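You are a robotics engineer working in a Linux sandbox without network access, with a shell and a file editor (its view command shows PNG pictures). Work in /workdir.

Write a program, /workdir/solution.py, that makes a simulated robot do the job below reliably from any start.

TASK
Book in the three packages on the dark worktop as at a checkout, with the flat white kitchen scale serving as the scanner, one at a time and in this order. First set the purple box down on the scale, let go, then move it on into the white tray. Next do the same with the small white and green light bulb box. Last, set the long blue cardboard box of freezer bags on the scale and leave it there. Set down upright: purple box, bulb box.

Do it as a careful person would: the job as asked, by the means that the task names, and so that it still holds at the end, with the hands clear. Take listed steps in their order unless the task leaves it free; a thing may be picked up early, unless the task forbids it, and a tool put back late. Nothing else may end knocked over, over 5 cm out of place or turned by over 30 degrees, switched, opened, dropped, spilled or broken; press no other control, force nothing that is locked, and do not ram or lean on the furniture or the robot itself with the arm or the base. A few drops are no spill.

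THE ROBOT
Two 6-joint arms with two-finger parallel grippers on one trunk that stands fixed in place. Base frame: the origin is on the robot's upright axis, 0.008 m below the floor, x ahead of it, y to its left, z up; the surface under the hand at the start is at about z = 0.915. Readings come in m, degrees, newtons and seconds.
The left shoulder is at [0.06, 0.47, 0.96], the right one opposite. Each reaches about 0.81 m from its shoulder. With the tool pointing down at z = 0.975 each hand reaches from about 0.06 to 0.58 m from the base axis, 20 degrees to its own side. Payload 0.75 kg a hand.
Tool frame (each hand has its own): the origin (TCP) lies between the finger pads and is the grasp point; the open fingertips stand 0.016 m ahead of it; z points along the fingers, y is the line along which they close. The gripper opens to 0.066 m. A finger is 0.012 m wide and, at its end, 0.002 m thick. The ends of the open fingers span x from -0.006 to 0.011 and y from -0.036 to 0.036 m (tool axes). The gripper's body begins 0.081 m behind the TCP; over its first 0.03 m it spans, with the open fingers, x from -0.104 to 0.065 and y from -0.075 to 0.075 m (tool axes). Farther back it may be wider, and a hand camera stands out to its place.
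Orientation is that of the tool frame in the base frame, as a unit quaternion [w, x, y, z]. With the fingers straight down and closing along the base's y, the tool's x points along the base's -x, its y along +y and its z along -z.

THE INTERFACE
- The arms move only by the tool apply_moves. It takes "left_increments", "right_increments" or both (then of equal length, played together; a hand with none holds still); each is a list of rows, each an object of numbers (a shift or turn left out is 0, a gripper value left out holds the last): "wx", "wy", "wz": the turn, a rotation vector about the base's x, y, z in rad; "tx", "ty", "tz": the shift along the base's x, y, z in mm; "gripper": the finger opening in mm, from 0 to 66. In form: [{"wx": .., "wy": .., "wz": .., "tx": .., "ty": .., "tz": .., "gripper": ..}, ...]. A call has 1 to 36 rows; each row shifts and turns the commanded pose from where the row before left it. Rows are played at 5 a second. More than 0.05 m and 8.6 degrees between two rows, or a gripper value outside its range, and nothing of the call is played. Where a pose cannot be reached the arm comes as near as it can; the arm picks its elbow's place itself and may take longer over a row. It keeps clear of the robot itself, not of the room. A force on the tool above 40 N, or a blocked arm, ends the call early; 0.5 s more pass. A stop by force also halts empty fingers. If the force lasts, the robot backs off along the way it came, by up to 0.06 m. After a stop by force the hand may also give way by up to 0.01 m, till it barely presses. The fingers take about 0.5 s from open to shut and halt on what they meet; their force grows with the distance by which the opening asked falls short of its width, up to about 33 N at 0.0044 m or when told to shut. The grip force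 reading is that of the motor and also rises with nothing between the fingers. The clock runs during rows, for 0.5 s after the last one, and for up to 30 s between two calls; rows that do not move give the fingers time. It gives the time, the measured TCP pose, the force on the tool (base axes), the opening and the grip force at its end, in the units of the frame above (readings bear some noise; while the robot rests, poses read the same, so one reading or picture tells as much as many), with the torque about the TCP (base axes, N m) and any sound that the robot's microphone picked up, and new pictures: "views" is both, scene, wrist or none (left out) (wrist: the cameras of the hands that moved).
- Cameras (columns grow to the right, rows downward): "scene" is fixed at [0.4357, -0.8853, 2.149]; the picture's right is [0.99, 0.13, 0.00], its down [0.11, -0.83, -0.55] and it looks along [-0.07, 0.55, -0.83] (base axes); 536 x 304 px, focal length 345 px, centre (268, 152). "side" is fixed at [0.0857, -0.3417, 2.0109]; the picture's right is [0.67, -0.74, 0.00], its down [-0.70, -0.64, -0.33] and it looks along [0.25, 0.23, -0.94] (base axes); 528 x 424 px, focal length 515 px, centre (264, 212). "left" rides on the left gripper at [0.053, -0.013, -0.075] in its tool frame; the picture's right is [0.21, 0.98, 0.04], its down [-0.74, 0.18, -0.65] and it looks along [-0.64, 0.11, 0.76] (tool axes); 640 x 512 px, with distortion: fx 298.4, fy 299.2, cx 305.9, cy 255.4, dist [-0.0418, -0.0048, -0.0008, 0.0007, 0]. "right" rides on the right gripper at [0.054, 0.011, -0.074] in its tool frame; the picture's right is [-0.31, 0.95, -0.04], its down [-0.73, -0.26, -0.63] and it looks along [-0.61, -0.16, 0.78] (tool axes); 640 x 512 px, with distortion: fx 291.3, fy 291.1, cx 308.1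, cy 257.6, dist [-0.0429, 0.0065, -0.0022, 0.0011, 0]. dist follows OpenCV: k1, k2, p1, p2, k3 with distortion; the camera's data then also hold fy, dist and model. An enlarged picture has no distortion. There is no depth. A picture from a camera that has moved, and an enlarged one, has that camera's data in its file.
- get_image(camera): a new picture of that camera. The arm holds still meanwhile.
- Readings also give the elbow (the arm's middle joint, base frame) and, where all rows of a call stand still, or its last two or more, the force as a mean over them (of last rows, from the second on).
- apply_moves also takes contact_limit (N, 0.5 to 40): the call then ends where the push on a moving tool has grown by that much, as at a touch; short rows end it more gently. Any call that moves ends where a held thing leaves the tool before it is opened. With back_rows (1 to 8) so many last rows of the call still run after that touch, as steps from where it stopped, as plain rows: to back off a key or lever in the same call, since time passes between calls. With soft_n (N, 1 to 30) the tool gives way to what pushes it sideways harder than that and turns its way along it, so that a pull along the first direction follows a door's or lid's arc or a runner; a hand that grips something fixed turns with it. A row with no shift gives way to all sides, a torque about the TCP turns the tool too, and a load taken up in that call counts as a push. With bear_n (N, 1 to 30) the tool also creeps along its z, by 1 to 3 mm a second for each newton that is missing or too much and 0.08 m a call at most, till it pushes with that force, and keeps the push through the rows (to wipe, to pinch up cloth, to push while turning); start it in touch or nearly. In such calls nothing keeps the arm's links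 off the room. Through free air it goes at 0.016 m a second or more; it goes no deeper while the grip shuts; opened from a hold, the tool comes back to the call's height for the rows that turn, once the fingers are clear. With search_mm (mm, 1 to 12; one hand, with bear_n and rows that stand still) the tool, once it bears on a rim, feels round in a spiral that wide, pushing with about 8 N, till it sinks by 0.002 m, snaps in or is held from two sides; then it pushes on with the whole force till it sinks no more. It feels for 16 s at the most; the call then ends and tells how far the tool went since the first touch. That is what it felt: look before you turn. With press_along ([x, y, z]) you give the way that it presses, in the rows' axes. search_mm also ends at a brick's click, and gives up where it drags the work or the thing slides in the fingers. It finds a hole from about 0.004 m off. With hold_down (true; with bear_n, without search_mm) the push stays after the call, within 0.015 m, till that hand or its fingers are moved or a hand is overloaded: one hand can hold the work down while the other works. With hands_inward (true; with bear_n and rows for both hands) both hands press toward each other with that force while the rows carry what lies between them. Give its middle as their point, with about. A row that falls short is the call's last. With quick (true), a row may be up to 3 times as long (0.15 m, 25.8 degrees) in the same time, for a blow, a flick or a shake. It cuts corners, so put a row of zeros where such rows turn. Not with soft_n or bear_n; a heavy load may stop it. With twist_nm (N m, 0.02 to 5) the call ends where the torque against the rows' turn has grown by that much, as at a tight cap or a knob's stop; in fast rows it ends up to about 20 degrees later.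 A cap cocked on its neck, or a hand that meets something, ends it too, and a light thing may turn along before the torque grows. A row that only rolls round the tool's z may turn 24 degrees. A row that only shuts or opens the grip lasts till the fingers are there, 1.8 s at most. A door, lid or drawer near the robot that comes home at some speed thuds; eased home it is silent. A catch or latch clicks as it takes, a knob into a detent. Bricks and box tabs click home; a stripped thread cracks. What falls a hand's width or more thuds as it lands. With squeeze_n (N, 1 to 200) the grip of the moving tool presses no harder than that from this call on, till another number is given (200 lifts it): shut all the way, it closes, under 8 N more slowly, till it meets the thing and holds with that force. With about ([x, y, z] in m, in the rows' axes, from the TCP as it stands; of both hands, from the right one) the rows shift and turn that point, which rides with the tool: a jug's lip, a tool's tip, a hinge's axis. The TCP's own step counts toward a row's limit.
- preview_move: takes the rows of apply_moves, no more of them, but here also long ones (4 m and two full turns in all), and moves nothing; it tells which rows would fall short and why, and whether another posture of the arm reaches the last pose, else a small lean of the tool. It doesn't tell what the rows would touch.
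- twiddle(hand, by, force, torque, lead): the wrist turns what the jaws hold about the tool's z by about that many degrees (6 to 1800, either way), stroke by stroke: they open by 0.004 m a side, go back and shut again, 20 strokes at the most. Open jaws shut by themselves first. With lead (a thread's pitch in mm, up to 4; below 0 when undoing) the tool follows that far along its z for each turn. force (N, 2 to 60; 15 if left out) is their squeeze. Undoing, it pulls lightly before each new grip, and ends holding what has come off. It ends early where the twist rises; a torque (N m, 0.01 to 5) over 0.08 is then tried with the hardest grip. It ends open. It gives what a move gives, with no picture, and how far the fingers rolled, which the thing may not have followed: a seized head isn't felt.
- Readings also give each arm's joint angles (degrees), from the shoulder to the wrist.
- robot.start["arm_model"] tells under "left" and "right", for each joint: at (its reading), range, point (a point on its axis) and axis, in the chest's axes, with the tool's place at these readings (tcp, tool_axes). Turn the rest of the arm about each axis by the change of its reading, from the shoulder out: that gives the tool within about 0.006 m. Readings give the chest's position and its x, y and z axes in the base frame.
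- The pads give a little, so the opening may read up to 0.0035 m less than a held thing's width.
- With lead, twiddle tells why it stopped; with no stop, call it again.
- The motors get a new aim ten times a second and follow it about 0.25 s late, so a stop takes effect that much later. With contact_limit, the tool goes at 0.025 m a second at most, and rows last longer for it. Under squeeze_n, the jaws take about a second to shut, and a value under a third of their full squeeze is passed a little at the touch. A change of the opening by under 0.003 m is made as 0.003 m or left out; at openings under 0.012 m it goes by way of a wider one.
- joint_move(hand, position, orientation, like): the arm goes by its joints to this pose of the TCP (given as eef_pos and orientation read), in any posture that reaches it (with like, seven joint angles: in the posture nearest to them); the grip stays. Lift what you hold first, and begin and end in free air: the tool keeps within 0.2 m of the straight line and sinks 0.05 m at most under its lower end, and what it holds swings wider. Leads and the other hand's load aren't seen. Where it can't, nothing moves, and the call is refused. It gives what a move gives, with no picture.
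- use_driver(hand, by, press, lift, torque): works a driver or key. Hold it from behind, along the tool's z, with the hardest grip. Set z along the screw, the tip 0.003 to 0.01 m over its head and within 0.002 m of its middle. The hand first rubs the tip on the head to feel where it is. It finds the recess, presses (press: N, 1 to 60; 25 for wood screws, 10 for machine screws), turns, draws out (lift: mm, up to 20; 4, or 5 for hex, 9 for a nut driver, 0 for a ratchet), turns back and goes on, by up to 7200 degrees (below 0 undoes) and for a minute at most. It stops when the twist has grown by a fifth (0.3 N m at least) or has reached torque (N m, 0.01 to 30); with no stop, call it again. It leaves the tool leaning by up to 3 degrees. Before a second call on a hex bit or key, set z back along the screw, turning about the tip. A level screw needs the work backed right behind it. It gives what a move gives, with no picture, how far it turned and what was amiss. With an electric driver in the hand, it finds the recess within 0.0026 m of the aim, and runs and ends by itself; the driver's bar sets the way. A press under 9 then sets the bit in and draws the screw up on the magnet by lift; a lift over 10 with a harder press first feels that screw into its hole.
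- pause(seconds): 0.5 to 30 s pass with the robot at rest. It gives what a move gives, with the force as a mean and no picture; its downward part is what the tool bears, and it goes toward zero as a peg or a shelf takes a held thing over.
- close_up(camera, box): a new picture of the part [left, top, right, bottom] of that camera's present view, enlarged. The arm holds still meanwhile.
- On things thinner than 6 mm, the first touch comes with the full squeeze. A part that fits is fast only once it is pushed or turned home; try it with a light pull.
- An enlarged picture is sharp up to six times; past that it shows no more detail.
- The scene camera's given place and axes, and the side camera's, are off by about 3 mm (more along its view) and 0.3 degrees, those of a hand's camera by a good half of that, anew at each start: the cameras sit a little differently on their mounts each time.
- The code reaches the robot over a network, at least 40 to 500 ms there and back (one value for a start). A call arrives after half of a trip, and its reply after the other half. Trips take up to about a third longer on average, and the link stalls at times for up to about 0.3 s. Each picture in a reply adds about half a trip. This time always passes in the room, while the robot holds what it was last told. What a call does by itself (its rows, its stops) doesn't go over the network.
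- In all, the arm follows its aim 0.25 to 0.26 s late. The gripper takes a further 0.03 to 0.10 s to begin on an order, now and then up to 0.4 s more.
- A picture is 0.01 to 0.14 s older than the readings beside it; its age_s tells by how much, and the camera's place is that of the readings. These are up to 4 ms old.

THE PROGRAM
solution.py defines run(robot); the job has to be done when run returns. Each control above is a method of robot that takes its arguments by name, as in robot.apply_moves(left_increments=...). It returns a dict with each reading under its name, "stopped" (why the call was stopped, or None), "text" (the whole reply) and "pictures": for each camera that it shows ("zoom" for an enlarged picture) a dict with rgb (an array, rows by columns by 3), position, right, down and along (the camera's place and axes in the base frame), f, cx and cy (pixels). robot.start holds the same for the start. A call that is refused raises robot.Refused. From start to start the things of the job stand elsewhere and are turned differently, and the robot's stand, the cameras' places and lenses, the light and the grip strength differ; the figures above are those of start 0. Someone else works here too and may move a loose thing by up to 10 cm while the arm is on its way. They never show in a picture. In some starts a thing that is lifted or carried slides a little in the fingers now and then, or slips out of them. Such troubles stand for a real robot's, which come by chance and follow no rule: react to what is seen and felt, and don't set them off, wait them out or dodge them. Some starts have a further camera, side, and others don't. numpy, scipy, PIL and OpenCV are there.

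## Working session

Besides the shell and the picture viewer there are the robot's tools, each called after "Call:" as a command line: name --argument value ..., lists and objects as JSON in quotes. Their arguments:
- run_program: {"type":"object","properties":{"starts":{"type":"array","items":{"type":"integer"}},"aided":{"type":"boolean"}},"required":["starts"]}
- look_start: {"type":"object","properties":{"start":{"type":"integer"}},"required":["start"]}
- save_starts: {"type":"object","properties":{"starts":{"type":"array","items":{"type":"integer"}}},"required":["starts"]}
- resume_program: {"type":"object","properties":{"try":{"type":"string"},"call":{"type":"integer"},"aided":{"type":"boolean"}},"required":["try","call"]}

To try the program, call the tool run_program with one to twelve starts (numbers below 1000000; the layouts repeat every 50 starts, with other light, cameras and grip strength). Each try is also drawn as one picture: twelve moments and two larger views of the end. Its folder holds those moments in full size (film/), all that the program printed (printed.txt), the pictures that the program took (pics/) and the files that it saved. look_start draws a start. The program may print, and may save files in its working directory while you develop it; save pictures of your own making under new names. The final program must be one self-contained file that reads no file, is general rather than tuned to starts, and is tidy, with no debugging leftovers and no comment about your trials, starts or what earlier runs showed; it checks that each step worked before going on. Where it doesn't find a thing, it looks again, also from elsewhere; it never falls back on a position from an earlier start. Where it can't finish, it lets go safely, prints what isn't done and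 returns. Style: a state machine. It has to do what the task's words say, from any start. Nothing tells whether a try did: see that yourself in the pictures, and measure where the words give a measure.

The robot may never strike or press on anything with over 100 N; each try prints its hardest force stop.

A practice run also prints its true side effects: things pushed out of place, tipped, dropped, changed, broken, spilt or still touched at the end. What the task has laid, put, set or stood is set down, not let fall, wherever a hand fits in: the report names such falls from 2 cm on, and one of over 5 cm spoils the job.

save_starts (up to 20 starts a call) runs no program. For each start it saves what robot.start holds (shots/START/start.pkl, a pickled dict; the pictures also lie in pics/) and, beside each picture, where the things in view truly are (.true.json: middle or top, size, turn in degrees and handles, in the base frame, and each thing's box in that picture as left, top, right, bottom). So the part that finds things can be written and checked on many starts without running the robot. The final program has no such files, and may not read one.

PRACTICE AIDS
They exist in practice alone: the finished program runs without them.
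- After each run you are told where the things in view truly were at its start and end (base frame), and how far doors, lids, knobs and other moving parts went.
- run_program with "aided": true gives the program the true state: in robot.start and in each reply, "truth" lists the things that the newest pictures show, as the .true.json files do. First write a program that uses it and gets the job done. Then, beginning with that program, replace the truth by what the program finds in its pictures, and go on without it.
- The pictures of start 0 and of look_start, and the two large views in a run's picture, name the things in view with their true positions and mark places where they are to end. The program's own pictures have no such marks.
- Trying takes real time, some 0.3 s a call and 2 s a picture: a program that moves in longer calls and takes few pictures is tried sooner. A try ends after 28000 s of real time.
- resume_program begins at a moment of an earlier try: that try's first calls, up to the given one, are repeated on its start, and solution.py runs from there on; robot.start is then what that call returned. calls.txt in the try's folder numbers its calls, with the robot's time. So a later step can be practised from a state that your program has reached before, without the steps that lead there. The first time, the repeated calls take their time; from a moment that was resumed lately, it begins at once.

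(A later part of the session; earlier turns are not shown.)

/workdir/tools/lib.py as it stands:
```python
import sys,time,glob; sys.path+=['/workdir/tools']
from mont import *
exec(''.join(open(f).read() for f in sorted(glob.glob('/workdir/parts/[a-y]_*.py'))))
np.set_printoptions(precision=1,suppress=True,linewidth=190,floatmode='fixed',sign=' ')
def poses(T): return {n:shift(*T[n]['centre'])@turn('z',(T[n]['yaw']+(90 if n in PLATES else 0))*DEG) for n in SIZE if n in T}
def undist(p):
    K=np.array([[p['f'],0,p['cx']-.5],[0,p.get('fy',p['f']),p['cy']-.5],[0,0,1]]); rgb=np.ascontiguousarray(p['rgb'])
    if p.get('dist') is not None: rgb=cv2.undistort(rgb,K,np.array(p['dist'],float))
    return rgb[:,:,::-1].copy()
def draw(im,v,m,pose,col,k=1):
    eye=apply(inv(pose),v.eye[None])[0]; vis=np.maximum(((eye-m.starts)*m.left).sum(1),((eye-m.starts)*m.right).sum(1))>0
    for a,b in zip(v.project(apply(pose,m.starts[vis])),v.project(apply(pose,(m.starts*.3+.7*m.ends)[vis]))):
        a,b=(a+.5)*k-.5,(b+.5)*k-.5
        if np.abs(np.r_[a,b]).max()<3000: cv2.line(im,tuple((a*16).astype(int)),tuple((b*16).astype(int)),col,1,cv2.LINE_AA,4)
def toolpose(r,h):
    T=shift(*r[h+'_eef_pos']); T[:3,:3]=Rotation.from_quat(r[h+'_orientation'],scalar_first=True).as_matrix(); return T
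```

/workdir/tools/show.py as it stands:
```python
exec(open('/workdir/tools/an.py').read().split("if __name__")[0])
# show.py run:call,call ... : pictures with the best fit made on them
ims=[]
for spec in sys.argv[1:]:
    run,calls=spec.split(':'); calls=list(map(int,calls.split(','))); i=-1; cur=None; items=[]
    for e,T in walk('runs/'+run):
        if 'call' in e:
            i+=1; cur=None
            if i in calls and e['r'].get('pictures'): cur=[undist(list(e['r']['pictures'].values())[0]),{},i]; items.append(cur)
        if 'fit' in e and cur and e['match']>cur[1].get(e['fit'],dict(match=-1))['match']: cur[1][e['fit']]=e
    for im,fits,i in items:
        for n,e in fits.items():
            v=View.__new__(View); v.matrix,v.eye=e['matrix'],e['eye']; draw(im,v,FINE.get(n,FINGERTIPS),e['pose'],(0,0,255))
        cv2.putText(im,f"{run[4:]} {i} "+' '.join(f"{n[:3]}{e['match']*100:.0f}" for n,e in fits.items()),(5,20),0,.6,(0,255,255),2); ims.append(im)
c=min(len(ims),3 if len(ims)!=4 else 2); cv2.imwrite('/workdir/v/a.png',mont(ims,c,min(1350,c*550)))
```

Call:
run_program --starts '[75,63,78,86,79,56]' --aided true

```text
start 75: the program ran to its end; ended at 297 s after 223 calls; force stops 0; side effects: none; picture: runs/014_start75/film.png
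truly, at the start (base frame, m): household box middle [0.406, -0.195, 0.956], turned 38.0 degrees; kitchen scale pan top [0.392, 0.01, 0.924], turned -85.0 degrees; fruit tray top [0.373, 0.252, 0.912], turned -99.0 degrees; bulb box middle [0.275, -0.221, 0.961], turned -32.0 degrees; household box middle [0.343, -0.404, 0.931], turned 49.0 degrees; kitchen scale tare button middle [0.293, -0.053, 0.925], slid to -0.0 (shut 0.0, open 0.002); kitchen scale middle [0.374, 0.009, 0.915], turned -85.0 degrees; mini oven function dial middle [0.51, -0.057, 1.123], turned to 0.0 degrees (shut 0.0, open 140.0); mini oven timer dial middle [0.51, -0.057, 1.027], turned to 0.0 degrees (shut 0.0, open 240.0); fruit tray middle [0.373, 0.252, 0.913], turned -99.0 degrees; mini oven temperature dial middle [0.51, -0.057, 1.218], turned to 0.0 degrees (shut 0.0, open 240.0); mini oven door middle [0.542, 0.22, 1.118], turned to 0.0 degrees (shut 0.0, open 86.0); blender plug middle [0.513, -0.286, 0.93], turned 4.0 degrees; blender speed dial middle [0.618, -0.275, 1.006], turned to 0.0 degrees (shut 0.0, open 120.0); drill bit case middle [0.684, -0.157, 1.037], turned -95.0 degrees; drill bit case lid middle [0.685, -0.135, 1.037], turned to 0.0 degrees (shut 0.0, open 100.0)
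truly, at the end (base frame, m): household box middle [0.387, 0.317, 0.962], turned 171.0 degrees; kitchen scale pan top [0.392, 0.01, 0.924], turned -85.0 degrees; fruit tray top [0.374, 0.252, 0.912], turned -99.0 degrees; bulb box middle [0.367, 0.204, 0.967], turned -109.0 degrees; household box middle [0.398, 0.008, 0.949], turned 64.0 degrees; fruit tray middle [0.374, 0.252, 0.913], turned -99.0 degrees; kitchen scale tare button middle [0.293, -0.053, 0.925], slid to -0.0 (shut 0.0, open 0.002); kitchen scale middle [0.374, 0.009, 0.915], turned -85.0 degrees
truly, parts that move: kitchen scale tare button slides from 0 (shut) to 2 (open) mm: -0 at the start, -0 to -0 on the way, -0 at the end; mini oven function dial turns from 0 (shut) to 140 (open) degrees: 0 at the start, 0 to 0 on the way, 0 at the end; mini oven timer dial turns from 0 (shut) to 240 (open) degrees: 0 at the start, 0 to 0 on the way, 0 at the end; mini oven temperature dial turns from 0 (shut) to 240 (open) degrees: 0 at the start, 0 to 0 on the way, 0 at the end; mini oven door turns from 0 (shut) to 86 (open) degrees: 0 at the start, 0 to 0 on the way, 0 at the end; blender speed dial turns from 0 (shut) to 120 (open) degrees: 0 at the start, 0 to 0 on the way, 0 at the end; drill bit case lid turns from 0 (shut) to 100 (open) degrees: 0 at the start, 0 to 0 on the way, 0 at the end; worktop drawer slides from 0 (shut) to 400 (open) mm: 0 at the start, 0 to 0 on the way, 0 at the end
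done: purple box, scale
done: purple box, tray
done: bulb box, scale
done: bulb box, tray
done: blue box, scale

start 63: the program ran to its end; ended at 250 s after 182 calls; force stops 1, the hardest at 40 N; side effects: none; picture: runs/014_start63/film.png
truly, at the start (base frame, m): household box middle [0.457, -0.115, 0.965], turned 28.0 degrees; kitchen scale pan top [0.467, 0.048, 0.933], turned -93.0 degrees; fruit tray top [0.42, 0.277, 0.921], turned -87.0 degrees; bulb box middle [0.36, -0.239, 0.97], turned -59.0 degrees; household box middle [0.494, -0.32, 0.94], turned 50.0 degrees; kitchen scale tare button middle [0.361, -0.002, 0.934], slid to -0.0 (shut 0.0, open 0.002); fruit tray middle [0.42, 0.277, 0.922], turned -87.0 degrees; kitchen scale middle [0.449, 0.048, 0.924], turned -93.0 degrees; mini oven door middle [0.586, 0.277, 1.127], turned to 0.0 degrees (shut 0.0, open 86.0); mini oven function dial middle [0.576, -0.002, 1.132], turned to 0.0 degrees (shut 0.0, open 140.0); mini oven timer dial middle [0.576, -0.002, 1.036], turned to 0.0 degrees (shut 0.0, open 240.0); mini oven temperature dial middle [0.576, -0.002, 1.227], turned to 0.0 degrees (shut 0.0, open 240.0); worktop drawer middle [0.534, 0.149, 0.769], slid to 0.0 (shut 0.0, open 0.4); blender plug middle [0.653, -0.197, 0.939], turned -16.0 degrees
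truly, at the end (base frame, m): household box middle [0.43, 0.363, 0.975], turned -4.0 degrees; kitchen scale pan top [0.467, 0.048, 0.933], turned -93.0 degrees; fruit tray top [0.423, 0.277, 0.921], turned -87.0 degrees; bulb box middle [0.36, -0.239, 0.97], turned -59.0 degrees; household box middle [0.494, -0.32, 0.94], turned 50.0 degrees; fruit tray middle [0.423, 0.277, 0.922], turned -87.0 degrees; kitchen scale tare button middle [0.361, -0.002, 0.934], slid to -0.0 (shut 0.0, open 0.002)
truly, parts that move: kitchen scale tare button slides from 0 (shut) to 2 (open) mm: -0 at the start, -0 to -0 on the way, -0 at the end; mini oven door turns from 0 (shut) to 86 (open) degrees: 0 at the start, 0 to 0 on the way, 0 at the end; mini oven function dial turns from 0 (shut) to 140 (open) degrees: 0 at the start, 0 to 0 on the way, 0 at the end; mini oven timer dial turns from 0 (shut) to 240 (open) degrees: 0 at the start, 0 to 0 on the way, 0 at the end; mini oven temperature dial turns from 0 (shut) to 240 (open) degrees: 0 at the start, 0 to 0 on the way, 0 at the end; worktop drawer slides from 0 (shut) to 400 (open) mm: 0 at the start, 0 to 0 on the way, 0 at the end; blender speed dial turns from 0 (shut) to 120 (open) degrees: 0 at the start, 0 to 0 on the way, 0 at the end; drill bit case lid turns from 0 (shut) to 100 (open) degrees: 0 at the start, 0 to 0 on the way, 0 at the end
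the scale has been moved
done: purple box, scale
approach: the purple box is not where it was
approach: the purple box is not where it was
approach: the purple box is not where it was
approach: the purple box is not where it was
approach: the purple box is not where it was
approach: the purple box is not where it was
Not done: purple box to the tray; bulb box to the scale; bulb box to the tray; blue box to the scale (approach: the purple box is not where it was)

start 78: the program ran to its end; ended at 318 s after 224 calls; force stops 0; side effects: none; picture: runs/014_start78/film.png
truly, at the start (base frame, m): household box middle [0.293, -0.232, 0.966], turned 102.0 degrees; kitchen scale pan top [0.417, -0.065, 0.934], turned -94.0 degrees; fruit tray top [0.403, 0.179, 0.922], turned -100.0 degrees; bulb box middle [0.32, -0.344, 0.971], turned -152.0 degrees; household box middle [0.406, -0.453, 0.941], turned 175.0 degrees; kitchen scale tare button middle [0.31, -0.113, 0.935], slid to -0.0 (shut 0.0, open 0.002); mini oven function dial middle [0.532, -0.121, 1.133], turned to 0.0 degrees (shut 0.0, open 140.0); mini oven temperature dial middle [0.532, -0.121, 1.228], turned to 0.0 degrees (shut 0.0, open 240.0); mini oven timer dial middle [0.532, -0.121, 1.037], turned to 0.0 degrees (shut 0.0, open 240.0); kitchen scale middle [0.399, -0.064, 0.925], turned -94.0 degrees; washing machine power button middle [0.322, 0.533, 0.848], slid to -0.0 (shut 0.0, open 0.003); blender plug middle [0.53, -0.321, 0.94], turned 23.0 degrees; fruit tray middle [0.403, 0.179, 0.923], turned -100.0 degrees; washing machine start button middle [0.322, 0.533, 0.801], slid to -0.0 (shut 0.0, open 0.003); mini oven door middle [0.573, 0.155, 1.128], turned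 to 0.0 degrees (shut 0.0, open 86.0); blender speed dial middle [0.633, -0.342, 1.016], turned to 0.0 degrees (shut 0.0, open 120.0)
truly, at the end (base frame, m): household box middle [0.409, 0.228, 0.972], turned -9.0 degrees; kitchen scale pan top [0.417, -0.065, 0.934], turned -94.0 degrees; fruit tray top [0.403, 0.179, 0.922], turned -100.0 degrees; bulb box middle [0.393, 0.126, 0.977], turned 180.0 degrees; household box middle [0.419, -0.066, 0.959], turned -113.0 degrees; kitchen scale tare button middle [0.31, -0.113, 0.935], slid to -0.0 (shut 0.0, open 0.002); fruit tray middle [0.403, 0.179, 0.923], turned -100.0 degrees; kitchen scale middle [0.399, -0.064, 0.925], turned -94.0 degrees
truly, parts that move: kitchen scale tare button slides from 0 (shut) to 2 (open) mm: -0 at the start, -0 to -0 on the way, -0 at the end; mini oven function dial turns from 0 (shut) to 140 (open) degrees: 0 at the start, 0 to 0 on the way, 0 at the end; mini oven temperature dial turns from 0 (shut) to 240 (open) degrees: 0 at the start, 0 to 0 on the way, 0 at the end; mini oven timer dial turns from 0 (shut) to 240 (open) degrees: 0 at the start, 0 to 0 on the way, 0 at the end; washing machine power button slides from 0 (shut) to 3 (open) mm: -0 at the start, -0 to -0 on the way, -0 at the end; washing machine start button slides from 0 (shut) to 3 (open) mm: -0 at the start, -0 to -0 on the way, -0 at the end; mini oven door turns from 0 (shut) to 86 (open) degrees: 0 at the start, 0 to 0 on the way, 0 at the end; blender speed dial turns from 0 (shut) to 120 (open) degrees: 0 at the start, 0 to 0 on the way, 0 at the end
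done: purple box, scale
done: purple box, tray
done: bulb box, scale
done: bulb box, tray
done: blue box, scale

start 86: the program ran to its end; ended at 1011 s after 753 calls; force stops 0; side effects: none; picture: runs/014_start86/film.png
truly, at the start (base frame, m): household box middle [0.372, -0.244, 0.967], turned 78.0 degrees; kitchen scale pan top [0.436, -0.076, 0.935], turned -100.0 degrees; fruit tray top [0.411, 0.156, 0.923], turned -96.0 degrees; bulb box middle [0.463, -0.345, 0.972], turned 168.0 degrees; household box middle [0.354, -0.427, 0.942], turned -83.0 degrees; kitchen scale tare button middle [0.324, -0.113, 0.936], slid to -0.0 (shut 0.0, open 0.002); fruit tray middle [0.411, 0.156, 0.924], turned -96.0 degrees; kitchen scale middle [0.418, -0.073, 0.926], turned -100.0 degrees; mini oven function dial middle [0.551, -0.142, 1.134], turned to 0.0 degrees (shut 0.0, open 140.0); mini oven temperature dial middle [0.551, -0.142, 1.229], turned to 0.0 degrees (shut 0.0, open 240.0); mini oven timer dial middle [0.551, -0.142, 1.038], turned to 0.0 degrees (shut 0.0, open 240.0); mini oven door middle [0.592, 0.134, 1.129], turned to 0.0 degrees (shut 0.0, open 86.0); blender plug middle [0.548, -0.371, 0.941], turned 2.0 degrees; blender speed dial middle [0.653, -0.363, 1.017], turned to 0.0 degrees (shut 0.0, open 120.0); worktop drawer middle [0.526, 0.013, 0.771], slid to 0.0 (shut 0.0, open 0.4); drill bit case middle [0.705, -0.245, 1.048], turned -97.0 degrees
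truly, at the end (base frame, m): household box middle [0.428, 0.223, 0.977], turned 16.0 degrees; kitchen scale pan top [0.436, -0.076, 0.935], turned -100.0 degrees; fruit tray top [0.414, 0.155, 0.923], turned -97.0 degrees; bulb box middle [0.408, 0.109, 0.978], turned -106.0 degrees; household box middle [0.456, -0.07, 0.96], turned -78.0 degrees; fruit tray middle [0.414, 0.155, 0.924], turned -97.0 degrees; kitchen scale middle [0.418, -0.073, 0.926], turned -100.0 degrees; washing machine power button middle [0.339, 0.511, 0.849], slid to -0.0 (shut 0.0, open 0.003)
truly, parts that move: kitchen scale tare button slides from 0 (shut) to 2 (open) mm: -0 at the start, -0 to -0 on the way, -0 at the end; mini oven function dial turns from 0 (shut) to 140 (open) degrees: 0 at the start, 0 to 0 on the way, 0 at the end; mini oven temperature dial turns from 0 (shut) to 240 (open) degrees: 0 at the start, 0 to 0 on the way, 0 at the end; mini oven timer dial turns from 0 (shut) to 240 (open) degrees: 0 at the start, 0 to 0 on the way, 0 at the end; mini oven door turns from 0 (shut) to 86 (open) degrees: 0 at the start, 0 to 0 on the way, 0 at the end; blender speed dial turns from 0 (shut) to 120 (open) degrees: 0 at the start, 0 to 0 on the way, 0 at the end; worktop drawer slides from 0 (shut) to 400 (open) mm: 0 at the start, 0 to 0 on the way, 0 at the end; washing machine power button slides from 0 (shut) to 3 (open) mm: -0 at the start, -0 to -0 on the way, -0 at the end
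done: purple box, scale
done: purple box, tray
done: bulb box, scale
done: bulb box, tray
done: blue box, scale
not seen: blue
the purple box slid in the fingers
the purple box slid in the fingers
the purple box slid in the fingers
Not done: purple box to the tray; bulb box to the tray (not seen: blue)

start 79: the program ran to its end; ended at 255 s after 140 calls; force stops 0; side effects: none; picture: runs/014_start79/film.png
truly, at the start (base frame, m): household box middle [0.392, -0.188, 0.953], turned 7.0 degrees; kitchen scale pan top [0.468, -0.025, 0.921], turned -107.0 degrees; fruit tray top [0.444, 0.24, 0.909], turned -100.0 degrees; bulb box middle [0.408, -0.305, 0.958], turned 142.0 degrees; household box middle [0.383, -0.432, 0.928], turned -176.0 degrees; kitchen scale tare button middle [0.353, -0.046, 0.922], slid to -0.0 (shut 0.0, open 0.002); kitchen scale middle [0.451, -0.019, 0.912], turned -107.0 degrees; mini oven function dial middle [0.571, -0.09, 1.12], turned to 0.0 degrees (shut 0.0, open 140.0); mini oven timer dial middle [0.571, -0.09, 1.024], turned to 0.0 degrees (shut 0.0, open 240.0); mini oven temperature dial middle [0.571, -0.09, 1.215], turned to 0.0 degrees (shut 0.0, open 240.0); fruit tray middle [0.444, 0.24, 0.91], turned -100.0 degrees; blender plug middle [0.549, -0.346, 0.927], turned 8.0 degrees; mini oven door middle [0.618, 0.185, 1.115], turned to 0.0 degrees (shut 0.0, open 86.0); blender speed dial middle [0.669, -0.312, 1.003], turned to 0.0 degrees (shut 0.0, open 120.0); drill bit case middle [0.727, -0.188, 1.034], turned -96.0 degrees; drill bit case lid middle [0.728, -0.165, 1.034], turned to 0.0 degrees (shut 0.0, open 100.0)
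truly, at the end (base frame, m): household box middle [0.449, 0.289, 0.959], turned 170.0 degrees; kitchen scale pan top [0.468, -0.025, 0.921], turned -107.0 degrees; fruit tray top [0.444, 0.24, 0.909], turned -100.0 degrees; bulb box middle [0.333, -0.252, 0.958], turned 139.0 degrees; household box middle [0.383, -0.432, 0.928], turned -176.0 degrees; kitchen scale tare button middle [0.353, -0.046, 0.922], slid to -0.0 (shut 0.0, open 0.002); fruit tray middle [0.444, 0.24, 0.91], turned -100.0 degrees
truly, parts that move: kitchen scale tare button slides from 0 (shut) to 2 (open) mm: -0 at the start, -0 to -0 on the way, -0 at the end; mini oven function dial turns from 0 (shut) to 140 (open) degrees: 0 at the start, 0 to 0 on the way, 0 at the end; mini oven timer dial turns from 0 (shut) to 240 (open) degrees: 0 at the start, 0 to 0 on the way, 0 at the end; mini oven temperature dial turns from 0 (shut) to 240 (open) degrees: 0 at the start, 0 to 0 on the way, 0 at the end; mini oven door turns from 0 (shut) to 86 (open) degrees: 0 at the start, 0 to 0 on the way, 0 at the end; blender speed dial turns from 0 (shut) to 120 (open) degrees: 0 at the start, 0 to 0 on the way, 0 at the end; drill bit case lid turns from 0 (shut) to 100 (open) degrees: 0 at the start, 0 to 0 on the way, 0 at the end; worktop drawer slides from 0 (shut) to 400 (open) mm: 0 at the start, 0 to 0 on the way, 0 at the end
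done: purple box, scale
done: purple box, tray
approach: the bulb box is not where it was
approach: the bulb box is not where it was
approach: the bulb box is not where it was
approach: the bulb box is not where it was
approach: the bulb box is not where it was
approach: the bulb box is not where it was
approach: the bulb box is not where it was
Not done: bulb box to the scale; bulb box to the tray; blue box to the scale (approach: the bulb box is not where it was)

start 56: the program ran to its end; ended at 296 s after 231 calls; force stops 0; side effects: none; picture: runs/014_start56/film.png
truly, at the start (base frame, m): household box middle [0.418, -0.245, 0.952], turned -20.0 degrees; kitchen scale pan top [0.466, -0.04, 0.92], turned -93.0 degrees; fruit tray top [0.434, 0.186, 0.908], turned -92.0 degrees; bulb box middle [0.374, -0.366, 0.957], turned 155.0 degrees; household box middle [0.436, -0.482, 0.927], turned 9.0 degrees; kitchen scale tare button middle [0.359, -0.089, 0.921], slid to -0.0 (shut 0.0, open 0.002); kitchen scale middle [0.448, -0.039, 0.911], turned -93.0 degrees; fruit tray middle [0.434, 0.186, 0.909], turned -92.0 degrees; mini oven function dial middle [0.575, -0.091, 1.119], turned to 0.0 degrees (shut 0.0, open 140.0); mini oven timer dial middle [0.575, -0.091, 1.023], turned to 0.0 degrees (shut 0.0, open 240.0); mini oven door middle [0.589, 0.187, 1.114], turned to 0.0 degrees (shut 0.0, open 86.0); mini oven temperature dial middle [0.575, -0.091, 1.214], turned to 0.0 degrees (shut 0.0, open 240.0); blender plug middle [0.616, -0.315, 0.926], turned -3.0 degrees; blender speed dial middle [0.697, -0.301, 1.002], turned to 0.0 degrees (shut 0.0, open 120.0); worktop drawer middle [0.535, 0.06, 0.756], slid to 0.0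 (shut 0.0, open 0.4); drill bit case middle [0.751, -0.178, 1.033], turned -97.0 degrees
truly, at the end (base frame, m): household box middle [0.431, 0.236, 0.958], turned 177.0 degrees; kitchen scale pan top [0.466, -0.04, 0.92], turned -93.0 degrees; fruit tray top [0.435, 0.186, 0.908], turned -93.0 degrees; bulb box middle [0.43, 0.135, 0.963], turned -174.0 degrees; household box middle [0.464, -0.047, 0.945], turned 67.0 degrees; kitchen scale tare button middle [0.359, -0.089, 0.921], slid to -0.0 (shut 0.0, open 0.002); fruit tray middle [0.435, 0.186, 0.909], turned -93.0 degrees; washing machine power button middle [0.302, 0.54, 0.834], slid to -0.0 (shut 0.0, open 0.003)
truly, parts that move: kitchen scale tare button slides from 0 (shut) to 2 (open) mm: -0 at the start, -0 to -0 on the way, -0 at the end; mini oven function dial turns from 0 (shut) to 140 (open) degrees: 0 at the start, 0 to 0 on the way, 0 at the end; mini oven timer dial turns from 0 (shut) to 240 (open) degrees: 0 at the start, 0 to 0 on the way, 0 at the end; mini oven door turns from 0 (shut) to 86 (open) degrees: 0 at the start, 0 to 0 on the way, 0 at the end; mini oven temperature dial turns from 0 (shut) to 240 (open) degrees: 0 at the start, 0 to 0 on the way, 0 at the end; blender speed dial turns from 0 (shut) to 120 (open) degrees: 0 at the start, 0 to 0 on the way, 0 at the end; worktop drawer slides from 0 (shut) to 400 (open) mm: 0 at the start, 0 to 0 on the way, 0 at the end; washing machine power button slides from 0 (shut) to 3 (open) mm: -0 at the start, -0 to -0 on the way, -0 at the end
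done: purple box, scale
done: purple box, tray
the bulb box slid in the fingers
done: bulb box, scale
done: bulb box, tray
done: blue box, scale
```

```bash
cd /workdir && python tools/sum.py runs/014_*; for s in 63 86 79; do echo == $s; python tools/an.py runs/014_start$s survey,aim,search,inspect | grep -v "cmd" | cut -c1-90 | head -44; done
```

```text
start56 rS lT rS lT rS  | beliefs sc47 tr60 pu56 bl65 bu56 | missed | zooms 18 unlearnt 0 wrist [ 70  71  73] Fz 9 6 16 | moved | cpu 37 mem 167
start63 sea rS sea lT rec rec rec rec rec rec giv  | beliefs pu49 bl63 bu57 sc44 tr44 | missed sc tr tr tr tr tr | zooms 50 unlearnt 3 wrist [ 14  20  20] Fz 10 5 12 | moved | cpu 48 mem 180
start75 rS lT rS lT rS  | beliefs sc55 tr60 pu57 bl52 bu57 | missed | zooms 24 unlearnt 0 wrist [ 71  71  73] Fz 9 5 16 | moved | cpu 42 mem 193
start78 rS lT rS lT rS  | beliefs sc56 tr66 pu53 bl59 bu58 | missed | zooms 17 unlearnt 0 wrist [ 77  77  78] Fz 8 4 17 | moved | cpu 38 mem 192
start79 rS lT rec rec rec rec rec rec rec giv  | beliefs sc55 tr72 pu62 bl65 bu49 | missed | zooms 24 unlearnt 0 wrist [ 21  21  22] Fz 8 1 15 | moved bulb92@97app | cpu 50 mem 164
start86 sea rS sea lS sea lT sea rS sea lT rS sea lT sea lT sea lT sea lT sea lT sea lT sea giv  | beliefs tr42 pu49 bl63 sc42 bu57 | missed sc bu sc@ sc bu sc@ sc bu bu tr tr sc@ tr bl tr@ sc tr bl sc tr bl sc tr bl bl bl bl bl bl bl bl bl bl bl tr@ sc tr bl tr sc pu bl sc pu sc pu sc sc sc pu bl sc pu sc pu sc sc sc pu bl sc pu sc pu sc sc sc pu bl sc pu sc pu sc sc | zooms 242 unlearnt 6 wrist [ 45  49  50] Fz 13 8 19 | moved blue9@322car blue33@324car blue7@416car purple13@463app purple10@544app purple6@546gra purple11@613app purple6@615gra | cpu 163 mem 230
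== 63
survey None None None
   3 close_up scene None
   4 close_up scene None
   5 close_up scene None
      accept scale 0.36 [-4.2 30.0 -7.0  0.0  0.0  2.5]
   6 close_up scene None
      accept tray 0.39 [-4.1 46.8 -7.0  0.0  0.0 -0.1]
      accept purple 0.68 [ 0.2 22.2 -7.0  0.0  0.0 -0.1]
      accept blue 0.63 [ 0.9 14.3 -7.0  0.0  0.0  0.9]
      accept bulb 0.57 [-2.2 17.2 -7.0  0.0  0.0  0.3]
search None None None
   8 get_image right None
      accept scale 0.46 [-65.3 -24.7 -11.4  -2.3   3.4  -2.8]
      accept tray 0.11 [ -48.0 -245.6  -12.8   -0.4    2.9   79.5]
   9 close_up scene None
   10 close_up scene None
   11 close_up scene None
   12 close_up scene None
      accept tray 0.40 [-0.8 33.5 -7.0  0.0  0.0 -1.4]
   15 get_image left None
      accept tray 0.83 [ 3.3  9.6  2.7  1.3 -0.8  0.8]
inspect purple scale right
   18 get_image right ([0.457, -0.115, 0.965], 28.0, 0)
== 86
survey None None None
   3 close_up scene None
   4 close_up scene None
   5 close_up scene None
      accept scale 0.38 [-4.3 15.2 -9.0  0.0  0.0  0.1]
   6 close_up scene None
      accept tray 0.50 [-4.1 20.6 -9.0  0.0  0.0 -0.7]
   7 close_up scene None
      accept purple 0.58 [-3.7 13.9 -9.0  0.0  0.0 -0.5]
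   8 close_up scene None
      accept blue 0.64 [-4.1 11.0 -9.0  0.0  0.0 -0.4]
   9 close_up scene None
   10 close_up scene None
   11 close_up scene None
      accept bulb 0.28 [-17.8  14.6  -9.0   0.0   0.0  10.3]
search None None None
   13 get_image right None
      accept scale 0.49 [23.4 -9.3 -2.3  2.0  0.6 -0.8]
      accept bulb 0.68 [  1.7 -14.2   0.6   0.1  -0.7  -3.0]
inspect purple scale right
   16 get_image right ([0.372, -0.244, 0.967], 78.0, 0)
== 79
survey None None None
   3 close_up scene None
      accept scale 0.64 [-2.3 -1.2  5.0  0.0  0.0 -0.3]
      accept tray 0.72 [-3.4 -1.2  5.0  0.0  0.0  0.5]
      accept purple 0.62 [-1.2  0.8  5.0  0.0  0.0  1.3]
      accept blue 0.65 [-1.1  1.7  5.0  0.0  0.0  0.2]
   4 close_up scene None
      accept bulb 0.52 [-1.2  1.0  5.0  0.0  0.0  0.2]
inspect purple scale right
   6 get_image right ([0.392, -0.188, 0.953], 7.0, 0)Traceback (most recent call last):
    m, n = a.shape[-2:]
    ^^^^
ValueError: not enough values to unpack (expected 2, got 0)

During handling of the above exception, another exception occurred:

Traceback (most recent call last):
  File "/workdir/tools/an.py", line 31, in <module>
    if 'fit' in e and e['eye'][2]<0: print(f"      inhand {e['match']:.2f}",step_between(inv(st['held']),e['pose'])*np.repeat([1000,1/DEG],3))
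                                                                                         ~~~^^^^^^^^^^^^
numpy.linalg.LinAlgError: 0-dimensional array given. Array must be at least two-dimensional
Traceback (most recent call last):
ValueError: not enough values to unpack (expected 2, got 0)

During handling of the above exception, another exception occurred:

Traceback (most recent call last):
  File "/workdir/tools/an.py", line 31, in <module>
    if 'fit' in e and e['eye'][2]<0: print(f"      inhand {e['match']:.2f}",step_between(inv(st['held']),e['pose'])*np.repeat([1000,1/DEG],3))
                                                                                         ~~~^^^^^^^^^^^^
numpy.linalg.LinAlgError: 0-dimensional array given. Array must be at least two-dimensional
Traceback (most recent call last):
ValueError: not enough values to unpack (expected 2, got 0)

During handling of the above exception, another exception occurred:

Traceback (most recent call last):
  File "/workdir/tools/an.py", line 31, in <module>
    if 'fit' in e and e['eye'][2]<0: print(f"      inhand {e['match']:.2f}",step_between(inv(st['held']),e['pose'])*np.repeat([1000,1/DEG],3))
                                                                                         ~~~^^^^^^^^^^^^
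numpy.linalg.LinAlgError: 0-dimensional array given. Array must be at least two-dimensional
```

```bash
cd /workdir && sed -i "s/if 'fit' in e and e\['eye'\]\[2\]<0: print/if 'fit' in e and e['fit']=='tips': pass\n    elif 'fit' in e and e['eye'][2]<0: print/" tools/an.py; python tools/an.py runs/014_start79 survey,approach 'bulb>scale' | grep -v cmd | cut -c1-100| head -24; python tools/show.py 014_start63:3,5,8 014_start86:3,13 014_start79:101
```

```text
approach bulb scale right
   98 get_image right ([0.333, -0.252, 0.958], 139.0, 0)
      fit bulb 0.19 [ 57.2 -44.2   8.2   2.8   0.4   1.2]
      fit bulb 0.21 [ 51.4 -46.5  12.1   2.6  -0.0   1.2]
      fit bulb 0.19 [ 60.3 -49.0   0.3   3.6   1.2   1.5]
survey bulb scale right
   101 close_up scene ([0.333, -0.252, 0.958], 139.0, 0)
      accept scale 0.75 [-2.3 -1.2  5.0  0.0  0.0 -0.3]
      accept tray 0.74 [-2.7 -2.1  5.0  0.0  0.0  0.3]
      accept purple 0.62 [-3.6 -1.1  5.0  0.0  0.0  0.3]
      accept blue 0.75 [-1.2  1.7  5.0  0.0  0.0  0.0]
   102 close_up scene ([0.333, -0.252, 0.958], 139.0, 0)
   103 close_up scene ([0.333, -0.252, 0.958], 139.0, 0)
      accept bulb 0.49 [  35.0 -309.4    5.0    0.0    0.0   35.1]
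approach bulb scale right
   105 get_image right ([0.333, -0.252, 0.958], 139.0, 0)
      fit bulb 0.21 [  63.5 -323.4   30.1   -3.6    1.1   34.8]
      fit bulb 0.21 [  60.8 -334.1   27.9    0.2    0.6   33.9]
      fit bulb 0.12 [  55.5 -311.0   -1.9    1.1    0.3   34.6]
survey bulb scale right
   108 close_up scene ([0.333, -0.252, 0.958], 139.0, 0)
      accept scale 0.75 [-2.3 -1.2  5.0  0.0  0.0 -0.3]
      accept tray 0.74 [-2.7 -2.0  5.0  0.0  0.0  0.3]
      accept purple 0.62 [-3.6 -1.0  5.0  0.0  0.0  0.7]
```

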